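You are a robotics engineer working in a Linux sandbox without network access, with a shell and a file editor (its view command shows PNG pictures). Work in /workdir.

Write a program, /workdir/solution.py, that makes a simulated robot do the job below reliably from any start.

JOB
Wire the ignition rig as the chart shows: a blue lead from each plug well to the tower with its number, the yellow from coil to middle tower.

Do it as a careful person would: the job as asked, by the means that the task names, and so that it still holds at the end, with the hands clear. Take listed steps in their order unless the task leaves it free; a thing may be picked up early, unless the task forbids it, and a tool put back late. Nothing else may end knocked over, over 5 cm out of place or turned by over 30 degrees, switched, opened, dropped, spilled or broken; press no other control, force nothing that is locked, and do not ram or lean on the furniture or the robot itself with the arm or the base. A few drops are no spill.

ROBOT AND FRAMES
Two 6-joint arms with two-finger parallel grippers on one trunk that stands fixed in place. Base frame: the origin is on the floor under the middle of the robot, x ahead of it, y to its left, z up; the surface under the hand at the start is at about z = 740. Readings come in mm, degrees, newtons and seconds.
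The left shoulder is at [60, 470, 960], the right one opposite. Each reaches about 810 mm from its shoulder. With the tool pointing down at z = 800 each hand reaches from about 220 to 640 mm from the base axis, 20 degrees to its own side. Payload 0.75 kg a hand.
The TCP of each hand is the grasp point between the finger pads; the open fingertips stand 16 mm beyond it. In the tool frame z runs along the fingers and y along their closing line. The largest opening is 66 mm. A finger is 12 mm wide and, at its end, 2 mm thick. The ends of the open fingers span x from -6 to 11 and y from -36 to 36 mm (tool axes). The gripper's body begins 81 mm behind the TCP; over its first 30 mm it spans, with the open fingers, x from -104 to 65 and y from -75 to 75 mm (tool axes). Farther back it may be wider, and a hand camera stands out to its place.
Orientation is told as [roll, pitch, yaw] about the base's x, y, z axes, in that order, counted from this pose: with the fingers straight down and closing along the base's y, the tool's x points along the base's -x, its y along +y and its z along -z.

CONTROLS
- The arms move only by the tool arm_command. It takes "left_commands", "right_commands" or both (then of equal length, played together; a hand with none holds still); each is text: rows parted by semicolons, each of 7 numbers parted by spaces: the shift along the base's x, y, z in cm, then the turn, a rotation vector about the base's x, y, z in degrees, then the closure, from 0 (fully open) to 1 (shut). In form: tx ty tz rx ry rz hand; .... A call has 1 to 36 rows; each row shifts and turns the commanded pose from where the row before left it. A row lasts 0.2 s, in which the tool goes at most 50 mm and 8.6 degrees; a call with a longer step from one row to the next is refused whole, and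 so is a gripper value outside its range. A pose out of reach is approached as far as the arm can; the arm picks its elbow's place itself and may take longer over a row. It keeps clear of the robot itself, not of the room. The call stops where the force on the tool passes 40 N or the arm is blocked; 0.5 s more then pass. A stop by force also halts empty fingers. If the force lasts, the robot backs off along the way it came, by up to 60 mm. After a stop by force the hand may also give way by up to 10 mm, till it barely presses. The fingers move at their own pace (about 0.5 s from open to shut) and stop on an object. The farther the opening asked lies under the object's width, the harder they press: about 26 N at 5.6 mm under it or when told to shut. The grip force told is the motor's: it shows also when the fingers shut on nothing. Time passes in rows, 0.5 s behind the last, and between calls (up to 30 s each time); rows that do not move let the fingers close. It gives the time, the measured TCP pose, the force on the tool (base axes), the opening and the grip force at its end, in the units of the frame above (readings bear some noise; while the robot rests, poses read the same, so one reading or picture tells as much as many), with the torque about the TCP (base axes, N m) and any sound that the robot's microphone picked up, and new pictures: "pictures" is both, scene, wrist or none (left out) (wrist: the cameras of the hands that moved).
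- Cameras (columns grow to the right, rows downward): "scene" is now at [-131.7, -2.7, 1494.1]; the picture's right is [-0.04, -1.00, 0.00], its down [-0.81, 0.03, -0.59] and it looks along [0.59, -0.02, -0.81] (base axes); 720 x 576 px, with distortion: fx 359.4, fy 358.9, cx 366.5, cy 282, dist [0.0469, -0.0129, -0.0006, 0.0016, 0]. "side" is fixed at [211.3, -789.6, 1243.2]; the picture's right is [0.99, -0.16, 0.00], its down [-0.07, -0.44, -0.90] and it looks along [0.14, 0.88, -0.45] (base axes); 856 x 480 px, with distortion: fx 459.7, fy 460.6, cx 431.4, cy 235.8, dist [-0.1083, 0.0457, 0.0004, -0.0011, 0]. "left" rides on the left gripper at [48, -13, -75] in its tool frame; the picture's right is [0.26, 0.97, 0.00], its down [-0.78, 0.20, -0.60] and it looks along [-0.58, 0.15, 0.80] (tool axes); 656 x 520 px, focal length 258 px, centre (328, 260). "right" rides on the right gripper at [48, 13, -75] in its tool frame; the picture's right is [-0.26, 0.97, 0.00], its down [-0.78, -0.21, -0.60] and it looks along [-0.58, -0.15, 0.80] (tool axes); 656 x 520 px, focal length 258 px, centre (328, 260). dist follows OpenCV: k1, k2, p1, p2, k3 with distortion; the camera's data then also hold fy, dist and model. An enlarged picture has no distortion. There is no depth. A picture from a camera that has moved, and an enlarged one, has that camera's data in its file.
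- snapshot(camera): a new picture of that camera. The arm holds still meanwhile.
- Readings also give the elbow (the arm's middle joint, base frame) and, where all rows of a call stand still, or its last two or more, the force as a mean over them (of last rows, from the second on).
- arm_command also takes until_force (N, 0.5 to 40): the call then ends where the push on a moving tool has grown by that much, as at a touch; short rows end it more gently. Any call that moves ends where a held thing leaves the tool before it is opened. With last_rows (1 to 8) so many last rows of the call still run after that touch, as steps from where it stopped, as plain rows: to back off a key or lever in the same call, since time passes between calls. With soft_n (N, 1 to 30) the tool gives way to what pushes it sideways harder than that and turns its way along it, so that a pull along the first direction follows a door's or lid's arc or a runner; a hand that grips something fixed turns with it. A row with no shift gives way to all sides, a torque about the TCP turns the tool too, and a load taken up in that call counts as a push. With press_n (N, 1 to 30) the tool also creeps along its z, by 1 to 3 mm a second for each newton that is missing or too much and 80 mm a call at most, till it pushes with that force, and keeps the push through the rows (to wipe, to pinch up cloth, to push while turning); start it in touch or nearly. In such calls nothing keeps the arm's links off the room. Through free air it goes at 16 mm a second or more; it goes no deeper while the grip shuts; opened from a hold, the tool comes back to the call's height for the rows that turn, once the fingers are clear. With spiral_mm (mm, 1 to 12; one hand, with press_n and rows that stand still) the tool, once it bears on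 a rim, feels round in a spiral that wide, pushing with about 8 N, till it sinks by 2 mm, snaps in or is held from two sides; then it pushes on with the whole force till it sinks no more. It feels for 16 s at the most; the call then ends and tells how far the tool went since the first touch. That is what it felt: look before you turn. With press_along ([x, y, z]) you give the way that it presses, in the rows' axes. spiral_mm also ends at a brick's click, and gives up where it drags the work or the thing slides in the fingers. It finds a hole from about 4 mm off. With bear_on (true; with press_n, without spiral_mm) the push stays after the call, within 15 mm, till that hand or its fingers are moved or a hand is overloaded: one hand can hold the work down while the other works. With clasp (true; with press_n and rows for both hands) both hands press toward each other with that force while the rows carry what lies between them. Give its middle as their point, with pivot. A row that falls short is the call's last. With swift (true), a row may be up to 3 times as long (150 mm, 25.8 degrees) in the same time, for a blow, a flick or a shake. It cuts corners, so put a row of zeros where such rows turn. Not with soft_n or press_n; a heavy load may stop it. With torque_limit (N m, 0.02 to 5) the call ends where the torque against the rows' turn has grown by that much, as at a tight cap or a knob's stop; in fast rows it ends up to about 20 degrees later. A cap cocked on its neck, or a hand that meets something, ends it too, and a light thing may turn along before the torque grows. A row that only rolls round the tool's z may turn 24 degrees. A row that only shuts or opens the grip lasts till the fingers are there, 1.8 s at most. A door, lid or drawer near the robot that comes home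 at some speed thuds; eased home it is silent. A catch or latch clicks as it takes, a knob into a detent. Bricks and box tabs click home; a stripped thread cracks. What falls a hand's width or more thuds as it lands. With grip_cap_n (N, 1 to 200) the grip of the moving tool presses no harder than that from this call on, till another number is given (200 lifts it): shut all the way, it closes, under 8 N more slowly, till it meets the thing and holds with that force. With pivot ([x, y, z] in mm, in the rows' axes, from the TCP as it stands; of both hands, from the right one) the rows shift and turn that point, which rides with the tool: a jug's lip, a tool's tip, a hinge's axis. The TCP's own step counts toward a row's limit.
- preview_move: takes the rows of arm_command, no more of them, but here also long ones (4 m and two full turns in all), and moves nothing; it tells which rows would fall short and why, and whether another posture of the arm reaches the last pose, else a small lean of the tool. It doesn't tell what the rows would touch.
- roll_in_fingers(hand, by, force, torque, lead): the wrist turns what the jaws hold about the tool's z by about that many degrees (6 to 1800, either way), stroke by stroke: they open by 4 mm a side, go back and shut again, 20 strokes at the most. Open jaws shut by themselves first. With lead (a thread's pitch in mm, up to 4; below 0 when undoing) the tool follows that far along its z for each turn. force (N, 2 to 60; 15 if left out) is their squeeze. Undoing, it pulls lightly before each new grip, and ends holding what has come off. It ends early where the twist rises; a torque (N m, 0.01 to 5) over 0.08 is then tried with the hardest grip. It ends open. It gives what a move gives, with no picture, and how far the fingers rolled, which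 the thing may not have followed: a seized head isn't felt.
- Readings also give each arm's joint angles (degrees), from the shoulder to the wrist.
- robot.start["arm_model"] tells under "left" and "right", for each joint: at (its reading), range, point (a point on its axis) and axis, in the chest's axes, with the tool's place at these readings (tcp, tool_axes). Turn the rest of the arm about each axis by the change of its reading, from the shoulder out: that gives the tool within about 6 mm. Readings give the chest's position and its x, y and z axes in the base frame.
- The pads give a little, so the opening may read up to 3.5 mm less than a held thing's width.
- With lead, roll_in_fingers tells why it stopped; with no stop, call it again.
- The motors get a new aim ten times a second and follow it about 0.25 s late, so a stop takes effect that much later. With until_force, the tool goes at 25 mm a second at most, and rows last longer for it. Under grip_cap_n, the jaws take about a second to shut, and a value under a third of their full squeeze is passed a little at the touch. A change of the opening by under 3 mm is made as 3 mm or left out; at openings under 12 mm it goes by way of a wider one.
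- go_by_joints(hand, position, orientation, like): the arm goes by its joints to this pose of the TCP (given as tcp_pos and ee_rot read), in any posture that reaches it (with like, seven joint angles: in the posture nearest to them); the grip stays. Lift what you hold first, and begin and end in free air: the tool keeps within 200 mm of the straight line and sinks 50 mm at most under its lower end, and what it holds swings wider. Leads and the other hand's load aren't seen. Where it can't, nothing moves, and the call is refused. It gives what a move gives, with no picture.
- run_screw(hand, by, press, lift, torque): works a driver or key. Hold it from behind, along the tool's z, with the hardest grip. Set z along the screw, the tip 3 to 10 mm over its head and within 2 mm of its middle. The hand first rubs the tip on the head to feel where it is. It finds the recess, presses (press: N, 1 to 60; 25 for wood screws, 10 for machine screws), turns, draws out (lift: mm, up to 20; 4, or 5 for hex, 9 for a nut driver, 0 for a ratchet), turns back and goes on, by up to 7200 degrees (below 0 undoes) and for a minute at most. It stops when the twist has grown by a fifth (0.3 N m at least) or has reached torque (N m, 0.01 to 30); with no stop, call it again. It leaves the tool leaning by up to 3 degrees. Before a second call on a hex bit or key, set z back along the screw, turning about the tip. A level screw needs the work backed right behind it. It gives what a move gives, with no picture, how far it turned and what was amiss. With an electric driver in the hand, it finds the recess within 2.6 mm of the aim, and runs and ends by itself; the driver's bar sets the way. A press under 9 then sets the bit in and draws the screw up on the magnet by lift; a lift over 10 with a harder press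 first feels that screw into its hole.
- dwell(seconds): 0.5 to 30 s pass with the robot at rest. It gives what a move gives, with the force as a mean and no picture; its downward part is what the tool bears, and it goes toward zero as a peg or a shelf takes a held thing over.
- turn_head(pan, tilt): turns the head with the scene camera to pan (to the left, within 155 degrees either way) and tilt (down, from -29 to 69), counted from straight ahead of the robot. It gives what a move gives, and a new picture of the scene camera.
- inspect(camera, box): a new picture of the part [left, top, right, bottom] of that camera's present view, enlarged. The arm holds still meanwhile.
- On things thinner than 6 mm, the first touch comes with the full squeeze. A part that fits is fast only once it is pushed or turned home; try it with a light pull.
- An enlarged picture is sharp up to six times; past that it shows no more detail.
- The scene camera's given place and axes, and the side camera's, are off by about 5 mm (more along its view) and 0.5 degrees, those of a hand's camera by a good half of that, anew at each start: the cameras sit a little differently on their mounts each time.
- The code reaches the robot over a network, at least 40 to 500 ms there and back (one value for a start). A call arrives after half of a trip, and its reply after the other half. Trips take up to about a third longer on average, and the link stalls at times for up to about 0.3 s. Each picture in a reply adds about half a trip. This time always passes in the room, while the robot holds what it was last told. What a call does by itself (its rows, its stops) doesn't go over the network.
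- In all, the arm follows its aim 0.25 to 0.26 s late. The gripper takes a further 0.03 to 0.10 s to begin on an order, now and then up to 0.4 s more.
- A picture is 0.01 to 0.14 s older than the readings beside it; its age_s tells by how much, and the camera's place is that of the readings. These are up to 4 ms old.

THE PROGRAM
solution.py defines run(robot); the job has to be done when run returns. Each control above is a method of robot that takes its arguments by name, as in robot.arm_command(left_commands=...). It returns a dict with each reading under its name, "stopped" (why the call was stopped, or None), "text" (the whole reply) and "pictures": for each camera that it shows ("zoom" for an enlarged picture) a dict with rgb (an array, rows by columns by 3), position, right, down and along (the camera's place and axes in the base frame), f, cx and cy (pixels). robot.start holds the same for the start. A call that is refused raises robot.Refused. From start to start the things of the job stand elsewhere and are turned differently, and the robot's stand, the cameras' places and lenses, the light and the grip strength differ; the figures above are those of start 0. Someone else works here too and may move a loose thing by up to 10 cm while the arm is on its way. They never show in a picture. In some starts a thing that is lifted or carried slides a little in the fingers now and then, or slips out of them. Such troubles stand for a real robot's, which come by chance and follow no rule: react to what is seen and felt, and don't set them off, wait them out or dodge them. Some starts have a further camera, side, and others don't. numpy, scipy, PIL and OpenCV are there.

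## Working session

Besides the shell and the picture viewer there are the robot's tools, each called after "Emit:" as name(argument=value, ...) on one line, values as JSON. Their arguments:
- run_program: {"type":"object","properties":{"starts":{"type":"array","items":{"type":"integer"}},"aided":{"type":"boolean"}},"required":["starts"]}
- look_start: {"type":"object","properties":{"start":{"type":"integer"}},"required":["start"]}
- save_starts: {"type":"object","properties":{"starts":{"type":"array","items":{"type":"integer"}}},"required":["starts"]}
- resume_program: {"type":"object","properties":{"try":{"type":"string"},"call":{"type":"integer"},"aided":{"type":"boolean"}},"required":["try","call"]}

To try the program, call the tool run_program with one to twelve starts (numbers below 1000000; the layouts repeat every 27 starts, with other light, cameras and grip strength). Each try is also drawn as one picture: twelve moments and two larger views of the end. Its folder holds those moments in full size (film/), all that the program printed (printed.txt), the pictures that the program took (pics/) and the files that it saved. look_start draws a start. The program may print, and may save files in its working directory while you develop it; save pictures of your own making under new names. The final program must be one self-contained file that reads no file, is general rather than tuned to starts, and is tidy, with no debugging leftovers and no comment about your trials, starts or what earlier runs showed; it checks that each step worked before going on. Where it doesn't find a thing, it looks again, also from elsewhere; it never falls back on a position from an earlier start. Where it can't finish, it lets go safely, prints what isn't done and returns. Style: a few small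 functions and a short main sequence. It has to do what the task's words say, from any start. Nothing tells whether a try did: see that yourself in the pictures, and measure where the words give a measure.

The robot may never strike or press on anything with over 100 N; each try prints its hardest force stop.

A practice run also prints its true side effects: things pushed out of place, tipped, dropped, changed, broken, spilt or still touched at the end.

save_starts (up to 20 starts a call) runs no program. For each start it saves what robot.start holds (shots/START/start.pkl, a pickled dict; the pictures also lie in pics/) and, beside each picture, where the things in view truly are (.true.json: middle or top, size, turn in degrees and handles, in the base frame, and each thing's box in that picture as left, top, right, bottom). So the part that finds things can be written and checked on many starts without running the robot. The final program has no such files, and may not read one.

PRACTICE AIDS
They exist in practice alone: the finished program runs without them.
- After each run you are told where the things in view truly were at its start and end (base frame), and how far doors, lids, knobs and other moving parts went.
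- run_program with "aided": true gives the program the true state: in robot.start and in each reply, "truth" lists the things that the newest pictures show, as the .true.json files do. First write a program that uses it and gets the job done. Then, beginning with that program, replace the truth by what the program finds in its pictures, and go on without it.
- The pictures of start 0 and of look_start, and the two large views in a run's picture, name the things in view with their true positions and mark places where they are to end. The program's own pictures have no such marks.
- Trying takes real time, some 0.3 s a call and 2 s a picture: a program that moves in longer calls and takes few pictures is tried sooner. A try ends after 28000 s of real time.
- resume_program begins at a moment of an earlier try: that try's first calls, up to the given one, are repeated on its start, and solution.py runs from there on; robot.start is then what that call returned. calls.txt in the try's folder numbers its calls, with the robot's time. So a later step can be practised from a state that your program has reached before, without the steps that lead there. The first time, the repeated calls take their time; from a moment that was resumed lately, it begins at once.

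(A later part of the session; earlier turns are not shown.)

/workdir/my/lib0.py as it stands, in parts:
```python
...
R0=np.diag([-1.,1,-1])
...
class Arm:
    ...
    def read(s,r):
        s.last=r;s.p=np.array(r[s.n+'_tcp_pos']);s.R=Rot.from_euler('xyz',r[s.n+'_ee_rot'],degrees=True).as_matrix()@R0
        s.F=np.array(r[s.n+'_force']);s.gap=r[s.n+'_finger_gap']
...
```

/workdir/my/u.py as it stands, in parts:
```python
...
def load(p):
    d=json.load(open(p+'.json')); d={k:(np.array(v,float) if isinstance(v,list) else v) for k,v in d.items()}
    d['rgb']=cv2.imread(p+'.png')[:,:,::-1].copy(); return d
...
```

View /workdir/my/a.png

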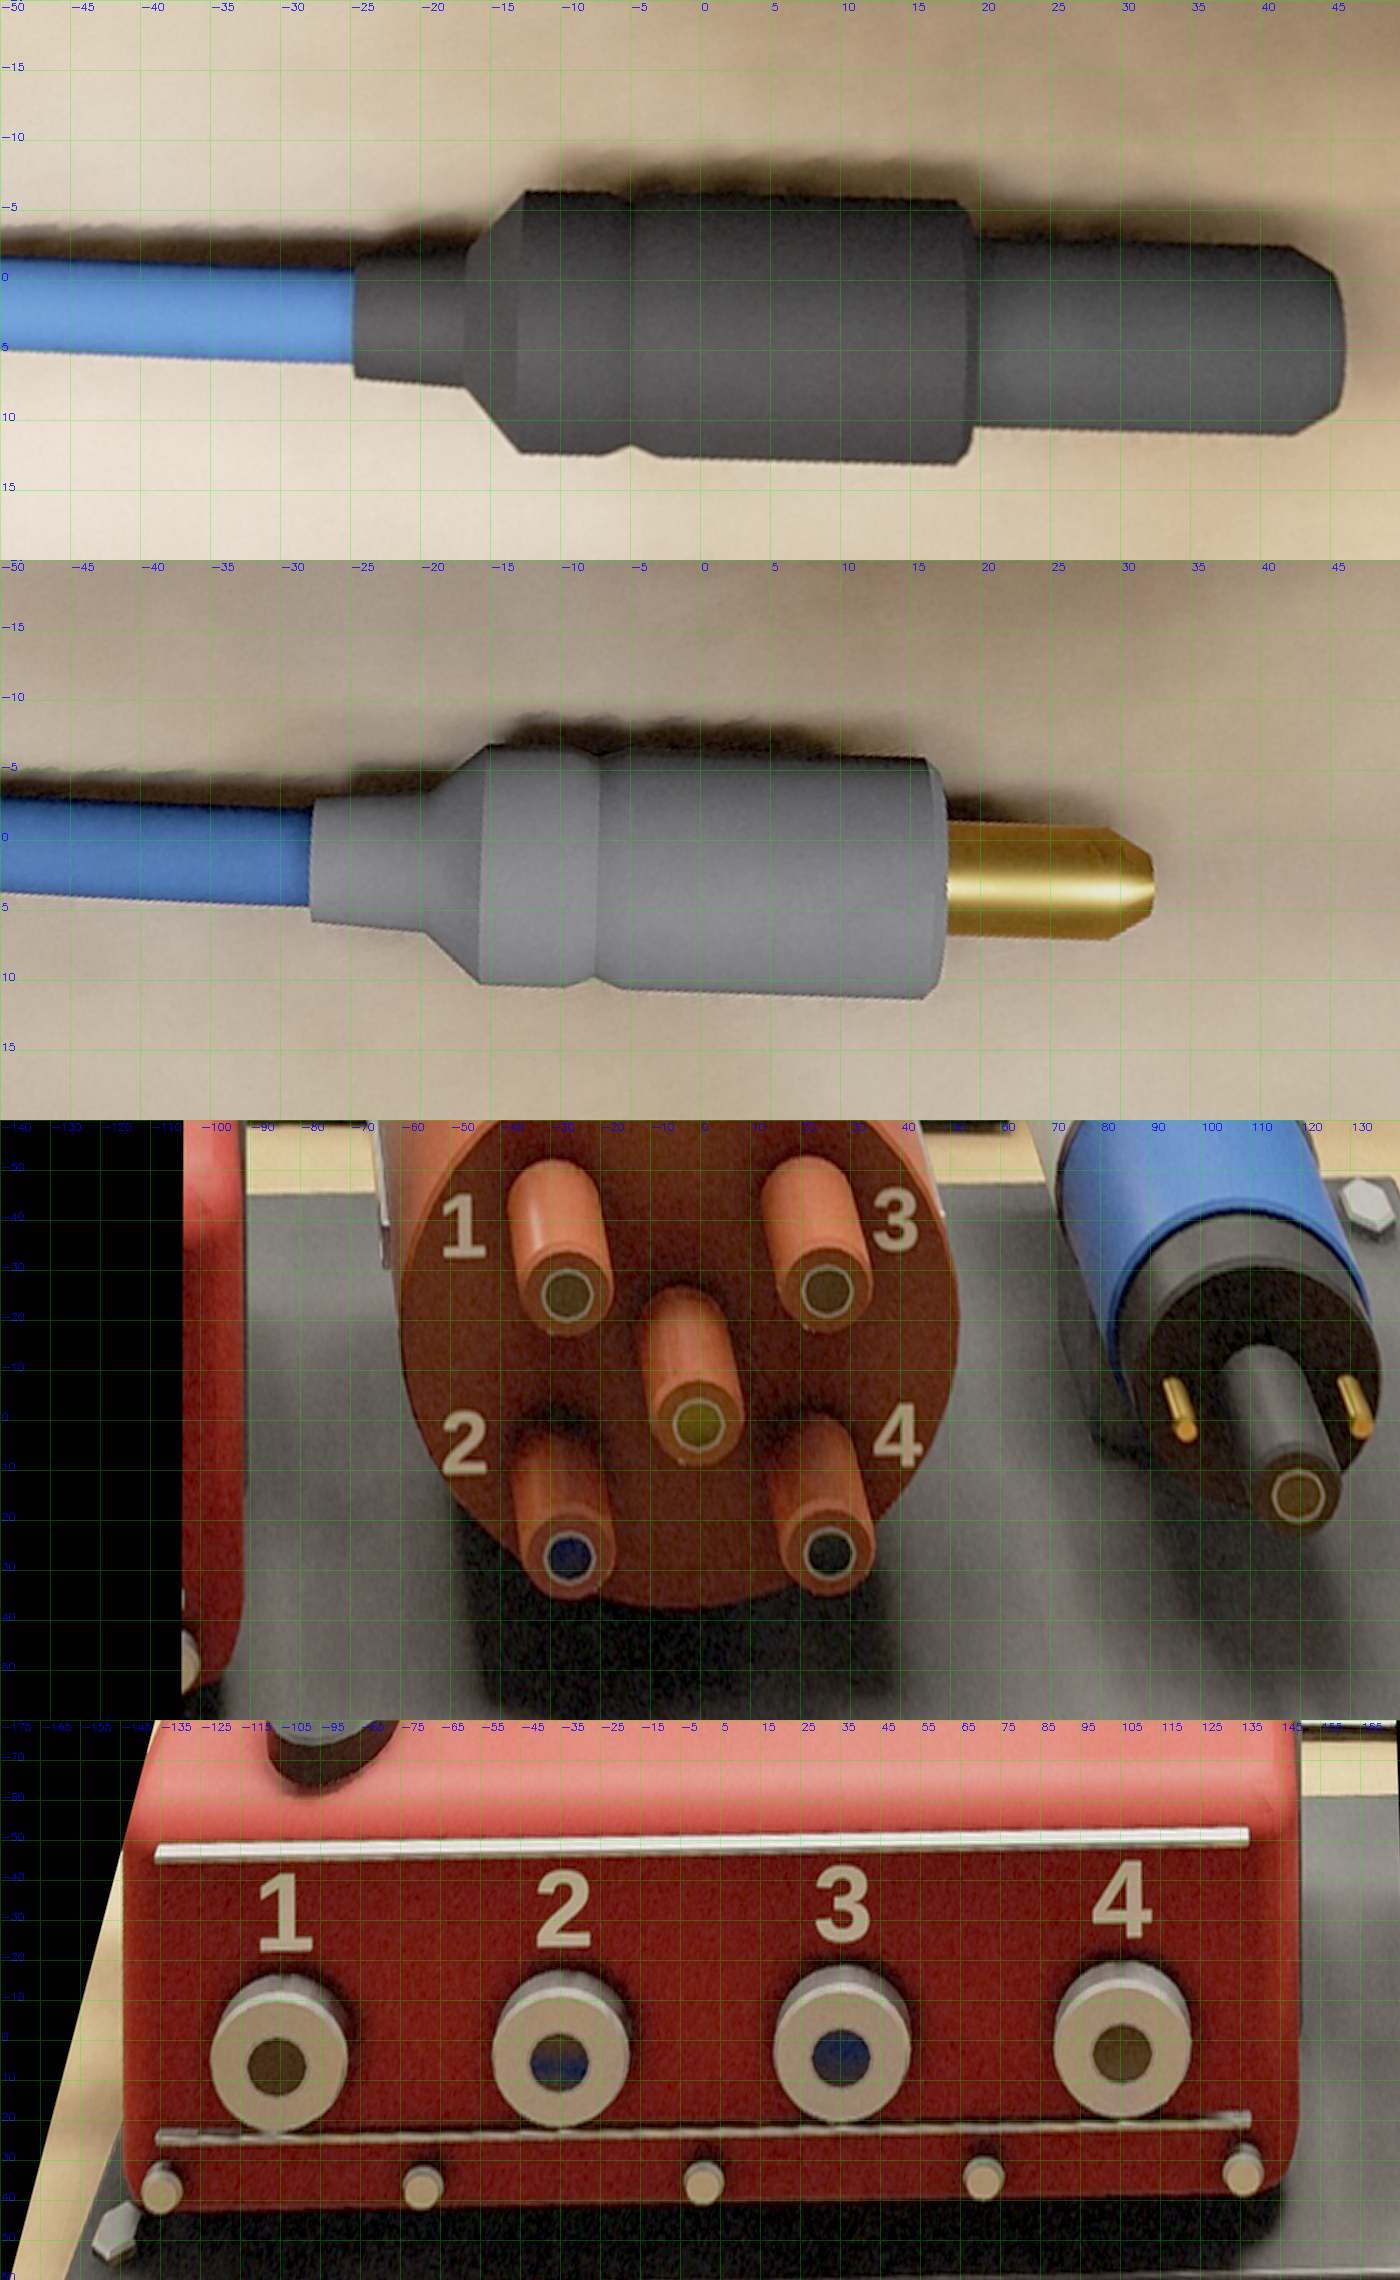

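```bash
cd /workdir
mkdir -p src; cat > src/10_head.py <<'EOF'
"""Wires the ignition rig: four blue leads from the plug wells to their towers, the yellow one from the coil.

All places are in the rig's frame (mm): the origin is on the bench under the mouth of the middle tower,
x points into the rig, y to the left and z up. The cameras and the arms are calibrated against the rig.
"""
import itertools

import cv2
import numpy as np
from scipy.optimize import least_squares, linear_sum_assignment
from scipy.spatial.transform import Rotation

X, Y, Z = np.eye(3)
RANDOM = np.random.default_rng(0)

# The mouths of the sockets, numbered as on the chart.
SOCKETS = {name: np.array([0.0, y, z]) for name, (y, z) in {
    "well 1": (345, 60), "well 2": (275, 60), "well 3": (205, 60), "well 4": (135, 60),
    "tower 1": (26, 102), "tower 2": (26, 50), "tower 3": (-26, 102), "tower 4": (-26, 50),
    "tower middle": (0, 76), "coil": (-120, 60)}.items()}

# Round parts as (place along the axis, radius), from a socket's mouth or a boot's shoulder.
SHAPES = {name: np.array(profile, float) for name, profile in {
    "well": [(0, 7.5), (0, 16), (1, 17), (6, 17)],
    "tower": [(0, 4.75), (0, 5.4), (0, 8.5), (1.5, 9.5), (22, 10)],
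    "coil": [(0, 4.75), (0, 5.4), (0, 8), (1.5, 9), (22, 9.5)],
    "cap": [(22, 55), (25, 58), (68, 59)],
    "can": [(22, 23), (25, 26), (36, 26), (37, 27), (115, 27)],
    "black": [(-44, 4.3), (-36, 5), (-32, 9.5), (-1, 9.5), (0, 6.75), (23, 6.75), (26, 4.75)],
    "gray": [(-44, 4.3), (-36, 5), (-32, 8.5), (-1, 8.5), (0, 4), (12, 4), (15, 2)]}.items()}


# ---------------------------------------------------------------- geometry

def unit(v):
    return v / (np.linalg.norm(v, axis=-1, keepdims=True) + 1e-12)


def turn(degrees):
    """The rotation matrix of a rotation vector."""
    return Rotation.from_rotvec(degrees, degrees=True).as_matrix()


def turn_of(matrix):
    return Rotation.from_matrix(matrix).as_rotvec(degrees=True)


def heading(yaw, pitch=0.0):
    yaw, pitch = np.broadcast_arrays(np.radians(yaw), np.radians(pitch))
    return np.stack([np.cos(yaw) * np.cos(pitch), np.sin(yaw) * np.cos(pitch), np.sin(pitch)], -1)


def yaw_of(v):
    return np.degrees(np.arctan2(v[..., 1], v[..., 0]))


def inside(points, solid):
    """Which points lie in a round solid (profile, origin, axis)."""
    profile, origin, axis = solid
    along = (points - origin) @ axis
    radius = np.linalg.norm(points - origin - along[..., None] * axis, axis=-1)
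    return radius < np.interp(along, *profile.T, left=0, right=0) - 0.15


def outline(solids, eye, spacing=2.0):
    """Points and tangents of the rims and flanks of round solids, as far as the eye sees them."""
    points, tangents = [], []
    for profile, origin, axis in solids:
        side = unit(np.cross(axis, eye - origin))
        front = np.cross(side, axis)
        for along, radius in profile:
            angle = np.linspace(0, 2 * np.pi, int(min(6.3 * radius, 130) / spacing), endpoint=False)[:, None]
            points.append(origin + along * axis + radius * (np.cos(angle) * front + np.sin(angle) * side))
            tangents.append(np.cos(angle) * side - np.sin(angle) * front)
        for (s0, r0), (s1, r1) in zip(profile, profile[1:]):
            slope = (r1 - r0) / max(s1 - s0, 1e-6)
            cos = (r0 + slope * ((eye - origin) @ axis - s0)) / ((eye - origin) @ front)
            for sign in (-1, 1) if abs(cos) < 1 else ():
                out = cos * front + sign * np.sqrt(1 - cos ** 2) * side
                along = np.arange(s0 + spacing / 2, s1, spacing)[:, None]
                points.append(origin + along * axis + (r0 + slope * (along - s0)) * out)
                tangents.append(np.tile(axis + slope * out, (len(along), 1)))
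    points, tangents = np.vstack(points), np.vstack(tangents)
    rays = points[:, None] + unit(eye - points)[:, None] * np.geomspace(1, 80, 30)[:, None]
    seen = ~np.any([inside(rays, solid).any(1) for solid in solids], 0)
    return points[seen], tangents[seen]


def socket_solid(name):
    return SHAPES[name.split()[0]], SOCKETS[name], X


LINES = [((5, 103, 106), (5, 377, 106)), ((5, 103, 37), (5, 377, 37)), ((0, -188, 2), (0, 400, 2)),
         ((0, -188, 4), (120, -188, 4))]


def rig_outline(eye):
    solids = [socket_solid(name) for name in SOCKETS]
    solids += [(SHAPES["cap"], SOCKETS["tower middle"], X), (SHAPES["can"], SOCKETS["coil"], X)]
    points, tangents = outline(solids, eye, 4.0)
    for start, end in np.array(LINES, float):
        line = np.linspace(start, end, int(np.linalg.norm(end - start) / 12))
        points, tangents = np.vstack([points, line]), np.vstack([tangents, 0 * line + unit(end - start)])
    return points, tangents


def search(score, start, spread, blurs, count=400):
    """Climbs score(candidates, blur) with a shrinking cloud of candidates, from coarse to fine."""
    start, spread = np.array(start, float), np.array(spread, float)
    cloud = RANDOM.normal(size=(6 * count, len(start)))
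    for blur in blurs:
        values = score(start + cloud * spread, blur) - 0.002 * (cloud ** 2).sum(1)
        elite = cloud[np.argsort(-values)[:count // 8]]
        a, b, c = elite[RANDOM.integers(len(elite), size=(3, count))]
        cloud = np.vstack([elite, a + (b - c) * RANDOM.uniform(0.1, 0.8, (count, 1))])
    best = start + elite[0] * spread
    return best, score(best[None], blurs[-1])[0]


EOF
cat > src/20_view.py <<'EOF'
# ---------------------------------------------------------------- pictures

class View:
    """A picture, with its camera's place (eye) and axes (columns: right, down, along)."""

    def __init__(self, picture, eye=None, axes=None):
        self.rgb = np.asarray(picture["rgb"], np.float32)
        self.f, self.centre = picture["f"], np.array([picture["cx"], picture["cy"]]) - 0.5
        told = np.array([picture["right"], picture["down"], picture["along"]]).T
        self.eye = np.array(picture["position"], float) if eye is None else eye
        self.axes = Rotation.from_matrix(told).as_matrix() if axes is None else axes
        self.fields = {}

    def pixels(self, points):
        local = (points - self.eye) @ self.axes
        return local[..., :2] / np.maximum(local[..., 2:], 1) * self.f + self.centre

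    def sample(self, image, points):
        where = self.pixels(points).astype(np.float32)
        return cv2.remap(image, where, None, cv2.INTER_LINEAR)

    def edges(self, blur):
        """The strength (0 to 1) and doubled direction of the edges, smeared by about blur pixels."""
        level = int(round(2 * np.log2(blur)))
        if not self.fields:
            smooth = cv2.GaussianBlur(self.rgb, (0, 0), 0.8)
            gx, gy = cv2.Scharr(smooth, -1, 1, 0) / 32, cv2.Scharr(smooth, -1, 0, 1) / 32
            size = np.sqrt((gx ** 2 + gy ** 2).sum(2)) + 1e-3
            floor = 1.5 + 0.02 * cv2.GaussianBlur(smooth.mean(2), (0, 0), 4) + cv2.GaussianBlur(size, (0, 0), 3)
            field = np.dstack([(gy ** 2 - gx ** 2).sum(2), -2 * (gx * gy).sum(2)])
            self.fields["sharp"] = field / (size * (size + floor))[..., None]
        if level not in self.fields:
            sigma = 2 ** (level / 2)
            self.fields[level] = cv2.GaussianBlur(self.fields["sharp"], (0, 0), sigma) * np.float32(max(1, sigma) ** 0.5)
        return self.fields[level]

    def match(self, points, tangents, blur):
        """How well each point of each candidate outline lies on an edge of its direction."""
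        way = unit(self.pixels(points + tangents) - self.pixels(points))
        field = self.sample(self.edges(blur), points)
        return field[..., 0] * (way[..., 0] ** 2 - way[..., 1] ** 2) + field[..., 1] * 2 * way[..., 0] * way[..., 1]


def register(view, shift, angle, coarse):
    """Corrects the view's pose so that the rig's outline lies on the picture; gives the quality of the fit."""
    points, tangents = rig_outline(view.eye)

    def score(poses, blur):
        turns = turn(poses[:, 3:])
        return view.match((points - view.eye - poses[:, None, :3]) @ turns + view.eye, tangents @ turns, blur).mean(1)

    best, quality = search(score, np.zeros(6), [*shift, *angle], np.geomspace(coarse, 0.7, 26), 200)
    view.eye, view.axes = view.eye + best[:3], turn(best[3:]) @ view.axes
    return quality


EOF
cat > my/build.sh <<'EOF'
#!/bin/bash
cd /workdir; cat src/*.py > my/sol.py; if [ -n "$1" ]; then cat my/sol.py "$@" > solution.py; else cp my/sol.py solution.py; fi
EOF
chmod +x my/build.sh; my/build.sh; cd my; cat > d.py <<'EOF'
import numpy as np,cv2
np.set_printoptions(precision=1,suppress=True,linewidth=200)
def draw(v,*PP,gam=.6,s=1):
    im=(255*(v.rgb[:,:,::-1]/255.)**gam).astype(np.uint8).copy()
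    if s!=1: im=cv2.resize(im,None,fx=s,fy=s,interpolation=cv2.INTER_AREA if s<1 else cv2.INTER_CUBIC)
    for P,c in zip(PP,[(0,255,0),(255,0,255),(0,255,255),(255,255,0),(0,0,255)]*9):
        for u in (v.pixels(np.array(P,float).reshape(-1,3))+.5)*s-.5:
            if 0<=u[0]<im.shape[1]-1 and 0<=u[1]<im.shape[0]-1: cv2.circle(im,tuple(int(k) for k in np.round(u*8)),5,c,-1,cv2.LINE_AA,3)
    return im
def mont(ims,cols,w=None,name='/workdir/my/a.png'):
    if w: ims=[cv2.resize(im,(w,int(im.shape[0]*w/im.shape[1])),interpolation=cv2.INTER_AREA) for im in ims]
    h=max(i.shape[0] for i in ims);w=max(i.shape[1] for i in ims);ims=[np.pad(i,((0,h-i.shape[0]),(0,w-i.shape[1]),(0,0))) for i in ims]
    while len(ims)%cols: ims.append(ims[0]*0)
    cv2.imwrite(name,np.vstack([np.hstack(ims[i:i+cols]) for i in range(0,len(ims),cols)]))
def label(im,t): return cv2.putText(im,t,(4,16),0,.55,(0,0,255),2)
EOF
cat > t1.py <<'EOF'
from sol import *
from d import *
import u,pickle,time
V=[]
def add(pic,o,big=False):
    v=View(pic);v.eye=v.eye-o;e=v.eye.copy();A=v.axes.copy();t=time.time()
    q=register(v,[6]*3,[.5 if big else 3]*3,8 if big else v.f/40);q2=register(v,[3]*3,[1]*3,1.5)
    print('%.2f %.2f'%(q,q2),v.eye-e,turn_of(v.axes@A.T),'%.1fs'%(time.time()-t));v.fields={};V.append(v)
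for n in '008_zoom 009_left 013_zoom 016_right 017_zoom 020_zoom 021_right'.split(): add(u.load('../runs/006_start30/pics/'+n),[492,-125,740])
for n in '010_left 036_right 038_right 039_right'.split(): add(u.load('../runs/005_start3/pics/'+n),[492,-125,740])
add(u.load('../runs/005_start3/pics/005_zoom'),[492,-125,740],1)
pickle.dump(V,open('V.pkl','wb'))
mont([draw(v,rig_outline(v.eye)[0],s=.6) for v in V],4)
EOF
python3 t1.py
```

```text
0.13 0.16 [-3.4 -0.8  0.8] [-1.   2.2 -0.5] 1.6s
0.23 0.26 [-1.3  1.5  3. ] [-0.9  2.5 -1.6] 1.7s
0.10 0.10 [ 2.8  4.8 -0.3] [-0.4  0.9  3. ] 1.8s
0.13 0.17 [ 3.3 -6.7 -1.1] [ 1.4  2.  -1. ] 1.7s
0.10 0.15 [ 4.9 -4.9 -1.9] [ 1.5  2.1 -1.1] 1.7s
0.18 0.20 [ 7.3 -6.6 -8.1] [ 1.2 -1.6 -2.9] 1.8s
0.34 0.34 [ 5.7  0.9 -6.5] [ 2.6 -1.8 -2.5] 1.7s
0.13 0.13 [-2.9  3.2 -4.7] [-1.   0.5  1.8] 1.7s
0.16 0.16 [-4.4 -3.8  0.2] [ 1.4 -0.3 -1.3] 1.7s
0.20 0.20 [ 1.  -1.4 -1.6] [ 0.7 -0.1 -2.2] 1.7s
0.11 0.11 [ 1.4 -5.  -3.1] [ 1.4 -0.5 -1.8] 1.7s
0.36 0.37 [ 0.7  3.3 -6.7] [0.1 0.1 0.8] 1.8s
```

View /workdir/my/a.png

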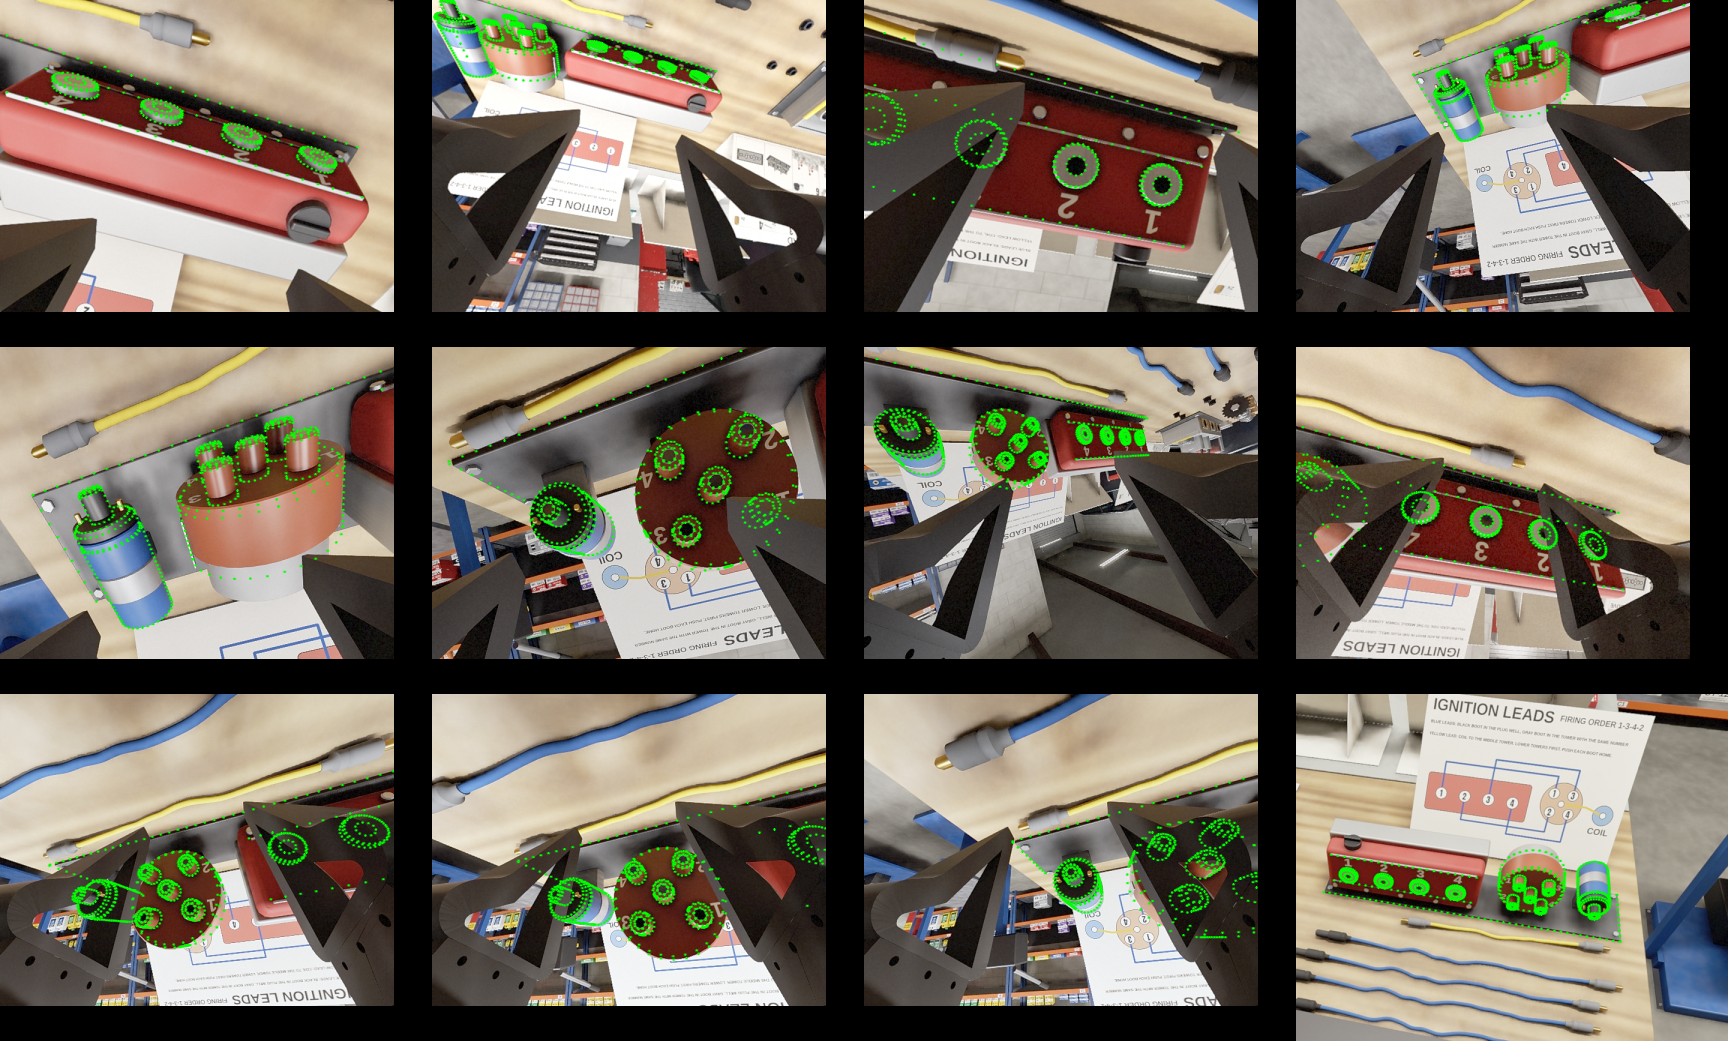

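```bash
cd /workdir/my; cat > t2.py <<'EOF'
from sol import *
import sol
from d import *
import u,pickle,time
V=pickle.load(open('V.pkl','rb'))
for n in '003 004 005'.split():
    v=View(u.load('../runs/002_start0/pics/%s_zoom'%n));v.eye=v.eye-[492,-125,740];register(v,[6]*3,[.5]*3,12);V.append(v)
v=View(u.load('../runs/003_start0/pics/071_zoom'));v.eye=v.eye-[492,-125,740];register(v,[6]*3,[.5]*3,8);V.append(v)
P=dict(wx=0,wy=135,wz=60,t=26,cx=0,cy=-120,cz=60,wr=16,wR=17,wd=6,tr=8.5,tR=9.5,ts=1.5,tb=10,th=20,capr=55,caps=23,capR=58,capd=58,capB=59,kr=8,kR=9,kb=9.5,kh=20,canr=23,cans=23,canR=26,canm=36,canB=27,cand=115,s1x=5,s1z=106,s2z=37,px=0,py=-188,pz=4,pl=400,gx=55,gz=125,tw=1)
def setp(P):
    g=type('o',(),P)
    for i in range(4): SOCKETS['well %d'%(4-i)]=np.array([g.wx,g.wy+70*i,g.wz])
    for n,a,b in ((1,1,1),(2,1,-1),(3,-1,1),(4,-1,-1)): SOCKETS['tower %d'%n]=np.array([0,a*g.t,76+b*g.t])
    SOCKETS['coil']=np.array([g.cx,g.cy,g.cz])
    for k,v in dict(well=[(0,7.5),(0,g.wr),(1,g.wR),(g.wd,g.wR)],tower=[(0,4.75),(0,5.4),(0,g.tr),(g.ts,g.tR),(g.th,g.tb)],coil=[(0,4.75),(0,5.4),(0,g.kr),(1.5,g.kR),(g.kh,g.kb)],cap=[(g.th,g.capr),(g.caps,g.capR),(g.capd,g.capB)],can=[(g.kh,g.canr),(g.cans,g.canR),(g.canm,g.canR),(g.canm+1,g.canB),(g.cand,g.canB)]).items(): SHAPES[k]=np.array(v,float)
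    sol.LINES=[((g.s1x,103,g.s1z),(g.s1x,377,g.s1z)),((g.s1x,103,g.s2z),(g.s1x,377,g.s2z)),((g.px,g.py,g.pz-4),(g.px,g.pl,g.pz-4)),((0,g.py,g.pz),(120,g.py,g.pz))]
def sc(b):
    return sum(v.match(*[a[None] for a in rig_outline(v.eye)],b).mean() for v in V)
for k in ('pl','gx','gz','tw'): pass
for it,(b,st) in enumerate([(2,1),(1.4,.5),(1,.3),(1,.2)]):
    setp(P)
    for v in V: register(v,[2]*3,[.6]*3,1.4)
    for k in P:
        if k in ('pl','gx','gz','tw'): continue
        o=P[k];S=[];C=o+st*np.arange(-2,3)*(.5 if k in 'wr wR tr tR tb kr kR kb ts'.split() else 1)
        for c in C: P[k]=c;setp(P);S.append(sc(b))
        P[k]=C[np.argmax(S)]
    setp(P);print(sc(1),' '.join('%s=%.1f'%kv for kv in P.items()),flush=True)
for v in V: v.fields={}
pickle.dump(V,open('V2.pkl','wb'))
mont([draw(v,rig_outline(v.eye)[0])[:520,:700] for v in [V[2],V[4],V[5],V[12]]],2)
EOF
time python3 t2.py
```

```text
3.4125866882333358 wx=0.0 wy=135.0 wz=60.0 t=26.0 cx=0.0 cy=-120.0 cz=60.0 wr=17.0 wR=17.0 wd=5.0 tr=8.5 tR=9.0 ts=1.0 tb=9.0 th=19.0 capr=57.0 caps=21.0 capR=58.0 capd=59.0 capB=58.0 kr=7.5 kR=8.5 kb=9.0 kh=21.0 canr=25.0 cans=22.0 canR=25.0 canm=34.0 canB=27.0 cand=116.0 s1x=5.0 s1z=107.0 s2z=37.0 px=0.0 py=-189.0 pz=3.0 pl=400.0 gx=55.0 gz=125.0 tw=1.0
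3.580069955959826 wx=0.0 wy=135.0 wz=60.0 t=26.0 cx=-0.5 cy=-120.0 cz=60.0 wr=17.0 wR=17.0 wd=5.0 tr=8.5 tR=9.5 ts=1.2 tb=9.0 th=18.5 capr=57.0 caps=20.0 capR=57.5 capd=60.0 capB=57.5 kr=7.5 kR=9.0 kb=9.5 kh=21.5 canr=25.0 cans=22.0 canR=25.5 canm=33.0 canB=27.5 cand=115.5 s1x=4.5 s1z=107.0 s2z=36.0 px=0.5 py=-189.5 pz=2.5 pl=400.0 gx=55.0 gz=125.0 tw=1.0
3.647954369157827 wx=0.0 wy=135.0 wz=60.3 t=26.0 cx=-0.5 cy=-120.0 cz=59.7 wr=17.0 wR=17.0 wd=5.0 tr=8.2 tR=9.5 ts=1.1 tb=9.2 th=18.5 capr=57.0 caps=19.4 capR=57.5 capd=60.0 capB=57.5 kr=7.5 kR=9.0 kb=9.3 kh=21.5 canr=25.0 cans=22.3 canR=25.2 canm=32.4 canB=27.5 cand=115.5 s1x=4.2 s1z=107.0 s2z=35.7 px=0.5 py=-189.8 pz=2.5 pl=400.0 gx=55.0 gz=125.0 tw=1.0
3.6814229365922406 wx=0.0 wy=135.0 wz=60.3 t=26.0 cx=-0.7 cy=-120.0 cz=59.7 wr=17.0 wR=17.0 wd=5.0 tr=8.2 tR=9.5 ts=1.2 tb=9.2 th=18.5 capr=57.0 caps=19.4 capR=57.5 capd=60.0 capB=57.5 kr=7.6 kR=9.2 kb=9.3 kh=21.5 canr=25.2 cans=22.3 canR=25.2 canm=32.0 canB=27.5 cand=115.7 s1x=4.2 s1z=107.0 s2z=35.7 px=0.5 py=-189.8 pz=2.5 pl=400.0 gx=55.0 gz=125.0 tw=1.0
real	4m24.877s
user	4m19.885s
sys	0m4.058s
```

View /workdir/my/a.png

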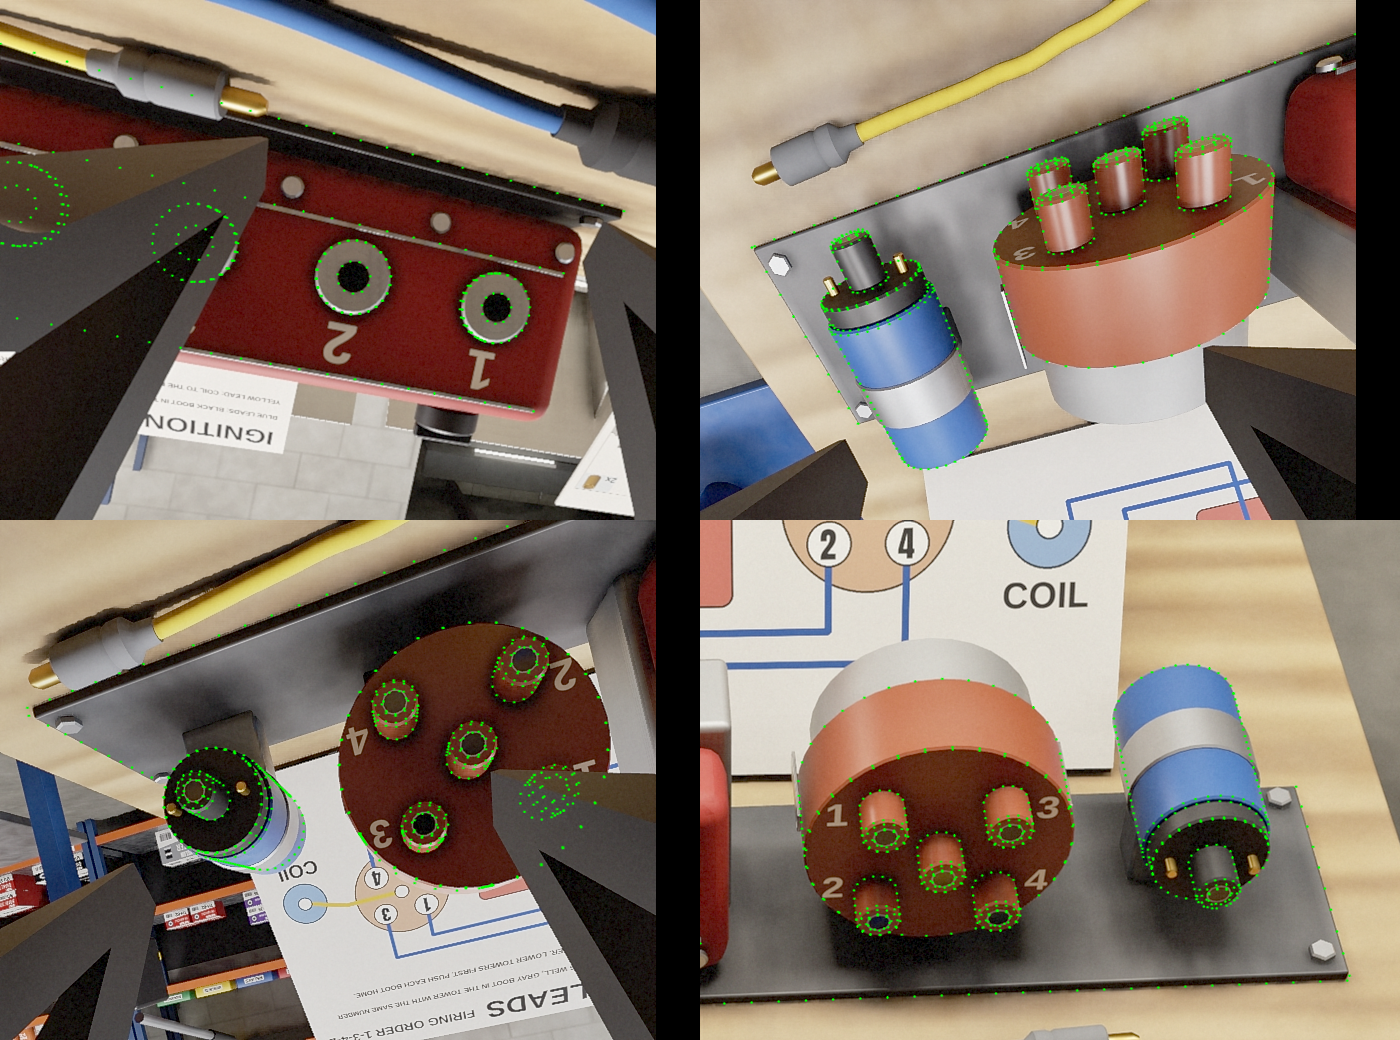

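```bash
cd /workdir; python3 - <<'EOF'
import re
s=open('src/10_head.py').read()
a=s.index('    "well": [(0');b=s.index('    "black": [')
s=s[:a]+'''    "well": [(0, 7.5), (0, 17), (5, 17)],
    "tower": [(0, 4.75), (0, 5.4), (0, 8.2), (1.2, 9.3), (18.5, 9.3)],
    "coil": [(0, 4.75), (0, 5.4), (0, 7.6), (1.5, 9.2), (22, 9.3)],
    "cap": [(18.5, 57.3), (60, 57.5)],
    "can": [(22, 25.2), (32, 25.2), (33, 27.5), (115.5, 27.5)],
'''+s[b:]
a=s.index('LINES = ');b=s.index('def rig_outline')
s=s[:a]+'''LINES = [((4.2, 103, 107), (4.2, 377, 107)), ((4.2, 103, 35.7), (4.2, 377, 35.7)), ((0.5, -190, -1), (0.5, 400, -1)),
         ((0, -190, 3), (120, -190, 3))]


'''+s[b:]
open('src/10_head.py','w').write(s)
EOF
my/build.sh; cd my; cat > t3.py <<'EOF'
from sol import *
from d import *
import u,pickle,glob
from lib0 import R0,Rot
# per picture: fit image lines of the finger edges, then solve for shape + mounts
seg={'right':[[(414,188),(500,195.5)],[(414,188),(414,217)],[(414,217),(490,328)],[(246,227),(150,286)],[(246,227),(253,247)],[(253,247),(232,364)]]}
M={}
V=[]
for i in range(14):
    s=pickle.load(open(f'../shots/{i}/start.pkl','rb'))
    for n in ('right','left'):
        v=View(s['pictures'][n]);R=Rot.from_euler('xyz',s[n+'_ee_rot'],degrees=True).as_matrix()@R0
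        v.eye=R.T@(v.eye-s[n+'_tcp_pos']);v.axes=R.T@v.axes;v.n=n;V.append(v)
print(V[0].eye,V[0].axes.round(3).tolist(),V[1].eye,np.std([v.eye for v in V[::2]],0),set(v.f for v in V))
v=V[0]
def bp(uv,ax,val):
    d=v.axes@np.r_[(np.array(uv)-v.centre)/v.f,1];return v.eye+d*(val-v.eye[ax])/d[ax]
print(bp((414,188),2,16),bp((246,227),2,16),bp((414,217),1,33),bp((253,247),1,-33),bp((490,328),1,33),bp((232,364),1,-33),bp((500,195.5),2,-10),bp((150,286),2,-10))
ims=[]
for v in V[:2]+V[4:6]:
    ims.append(draw(v,[[6,33,16],[-6,33,16],[6,-33,16],[-6,-33,16],[0,33,0],[0,-33,0]],s=2.5,gam=.45)[380:800,400:1250])
mont(ims,2)
pickle.dump(V,open('VF.pkl','wb'))
EOF
python3 t3.py
```

```text
[ 48.4  13.5 -74.2] [[-0.256, -0.775, -0.577], [0.967, -0.206, -0.152], [-0.001, -0.597, 0.802]] [ 47.3 -12.2 -74.6] [0.2 0.1 0.1] {258.2}
[ 6.6 34.9 16. ] [  7.4 -30.8  16. ] [-2.3 33.  11. ] [ -3.1 -33.   17.8] [  2.6  33.  -43. ] [-14.1 -33.  -30.1] [ 10.8  50.3 -10. ] [  6.8 -58.9 -10. ]
```

View /workdir/my/a.png

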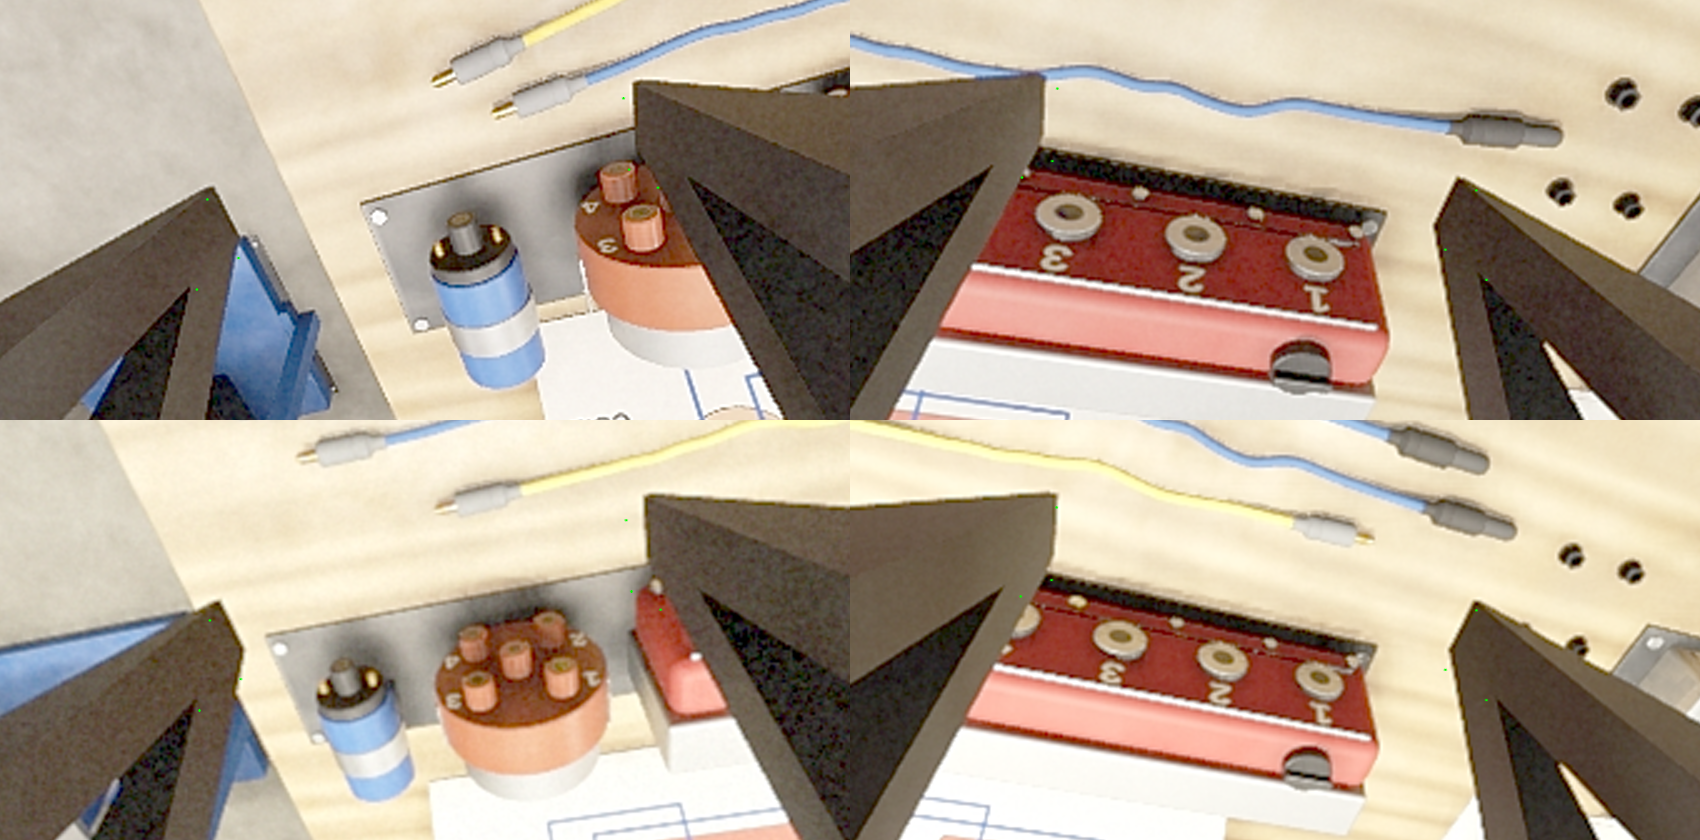

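```bash
cd /workdir/my; cat > t4.py <<'EOF'
from sol import *
from d import *
import pickle
V=pickle.load(open('VF.pkl','rb'))
for v in V: v.e0=v.eye.copy()
def model(p):
    ax,ay,bx,by,cx,dx,dz,ex=p
    A,B,C,D,E=[ax,ay,-10],[bx,by,16],[cx,33,16],[dx,33,dz],[ex,33,-35]
    P=[];T=[]
    for a,b,n in ((A,B,20),(C,D,10),(D,E,20)):
        for s in (1,-1):
            l=np.linspace(a,b,n+2)[1:-1]*[1,s,1];P.append(l);T.append(0*l+unit(l[1]-l[0]))
    return np.vstack(P),np.vstack(T)
p=np.array([9,53,6.5,34,6,-4,16,-10.])
for it in range(6):
    P,T=model(p);Q=[]
    for v in V:
        v.eye=v.e0
        b,q=search(lambda c,blur:v.match(P-c[:,None],T,blur).mean(1),[0,0,0],[2.5]*3,np.geomspace(4,2 if it<2 else 1,10),100);v.eye=v.e0+b;Q.append(q)
    def sc(c,blur):
        M=[model(x) for x in c];P=np.array([m[0] for m in M]);T=np.array([m[1] for m in M])
        return np.mean([v.match(P,T,blur).mean(1) for v in V],0)
    p,_=search(sc,p,[1,2,.5,.5,.5,1,1,2],np.geomspace(2,1,12),80)
    E=np.array([(v.eye-v.e0)*[1,1 if v.n=='right' else -1,1] for v in V]);print(p,E.mean(0),E.std(0),np.round(np.percentile(Q,[0,10,50]),2).tolist())
EOF
python3 t4.py
```

```text
[  9.3  52.9   6.4  34.    5.8  -4.1  15.7 -11.1] [-2.6 -1.1  0.3] [2.2 1.7 2.7] [0.37, 0.42, 0.46]
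[  9.7  52.1   6.4  33.8   5.3  -3.5  15.9 -12.3] [-2.7 -1.2  0.6] [2.2 1.6 2.7] [0.37, 0.43, 0.47]
[ 10.   50.9   6.4  33.7   5.2  -3.4  16.  -12.7] [-2.7 -1.2  0.8] [2.1 1.6 2.7] [0.33, 0.39, 0.44]
[ 10.5  49.3   6.3  33.8   4.9  -2.9  16.  -13.3] [-2.7 -1.2  0.8] [2.  1.6 2.7] [0.33, 0.4, 0.44]
[ 10.4  49.8   6.4  34.    4.8  -3.2  16.  -13.2] [-2.7 -1.2  0.9] [2.1 1.7 2.8] [0.35, 0.41, 0.45]
[ 10.4  49.9   6.3  34.1   4.8  -3.2  16.2 -13.2] [-2.7 -1.2  0.9] [2.1 1.6 2.7] [0.33, 0.41, 0.45]
```

```bash
cd /workdir/my; python3 - <<'EOF'
s=open('t4.py').read()
s=s.replace("p=np.array([9,53,6.5,34,6,-4,16,-10.])","p=np.array([10,57,8.8,34,8.5,-2,15.5,-6.])")
s=s.replace("    def sc(c,blur):","    E=np.array([(v.eye-v.e0)*[1,1 if v.n=='right' else -1,1] for v in V]);print(E[::2].mean(0),E[1::2].mean(0))\n    for v in V: v.eye=v.eye-.7*E.mean(0)*[1,1 if v.n=='right' else -1,1]\n    def sc(c,blur):")
open('t4.py','w').write(s)
EOF
python3 t4.py
```

```text
[-0.6 -1.3 -1.1] [-0.1 -0.6  1.4]
[10.7 56.6  8.8 34.   8.3 -1.5 15.8 -3.6] [-0.1 -0.3  0. ] [2.1 1.6 2.7] [0.36, 0.39, 0.44]
[-0.4 -1.  -0.8] [ 0.  -0.5  1.7]
[11.  56.3  8.7 34.   8.  -1.  15.6 -2.9] [-0.1 -0.2  0.1] [2.1 1.6 2.5] [0.34, 0.38, 0.43]
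[-0.3 -0.8 -0.9] [ 0.2 -0.2  1.2]
[11.3 55.2  8.8 34.2  7.8 -0.9 15.7 -3. ] [-0.  -0.2  0. ] [2.3 1.7 2.6] [0.31, 0.33, 0.4]
[-0.1 -0.9 -1.3] [ 0.2 -0.2  1.3]
[11.5 54.7  8.8 34.3  7.4 -0.6 15.8 -3. ] [ 0.  -0.2  0. ] [2.2 1.8 2.8] [0.29, 0.34, 0.4]
[-0.2 -0.9 -1.1] [ 0.3 -0.4  1.5]
[11.4 55.1  8.8 34.3  7.3 -0.6 15.9 -2.9] [ 0.  -0.2  0.1] [2.2 1.7 2.6] [0.29, 0.33, 0.39]
[-0.1 -0.8 -1.1] [ 0.2 -0.3  1.6]
[11.5 54.6  8.8 34.4  7.3 -0.4 15.8 -3. ] [ 0.  -0.2  0.1] [2.1 1.7 2.6] [0.29, 0.33, 0.39]
```

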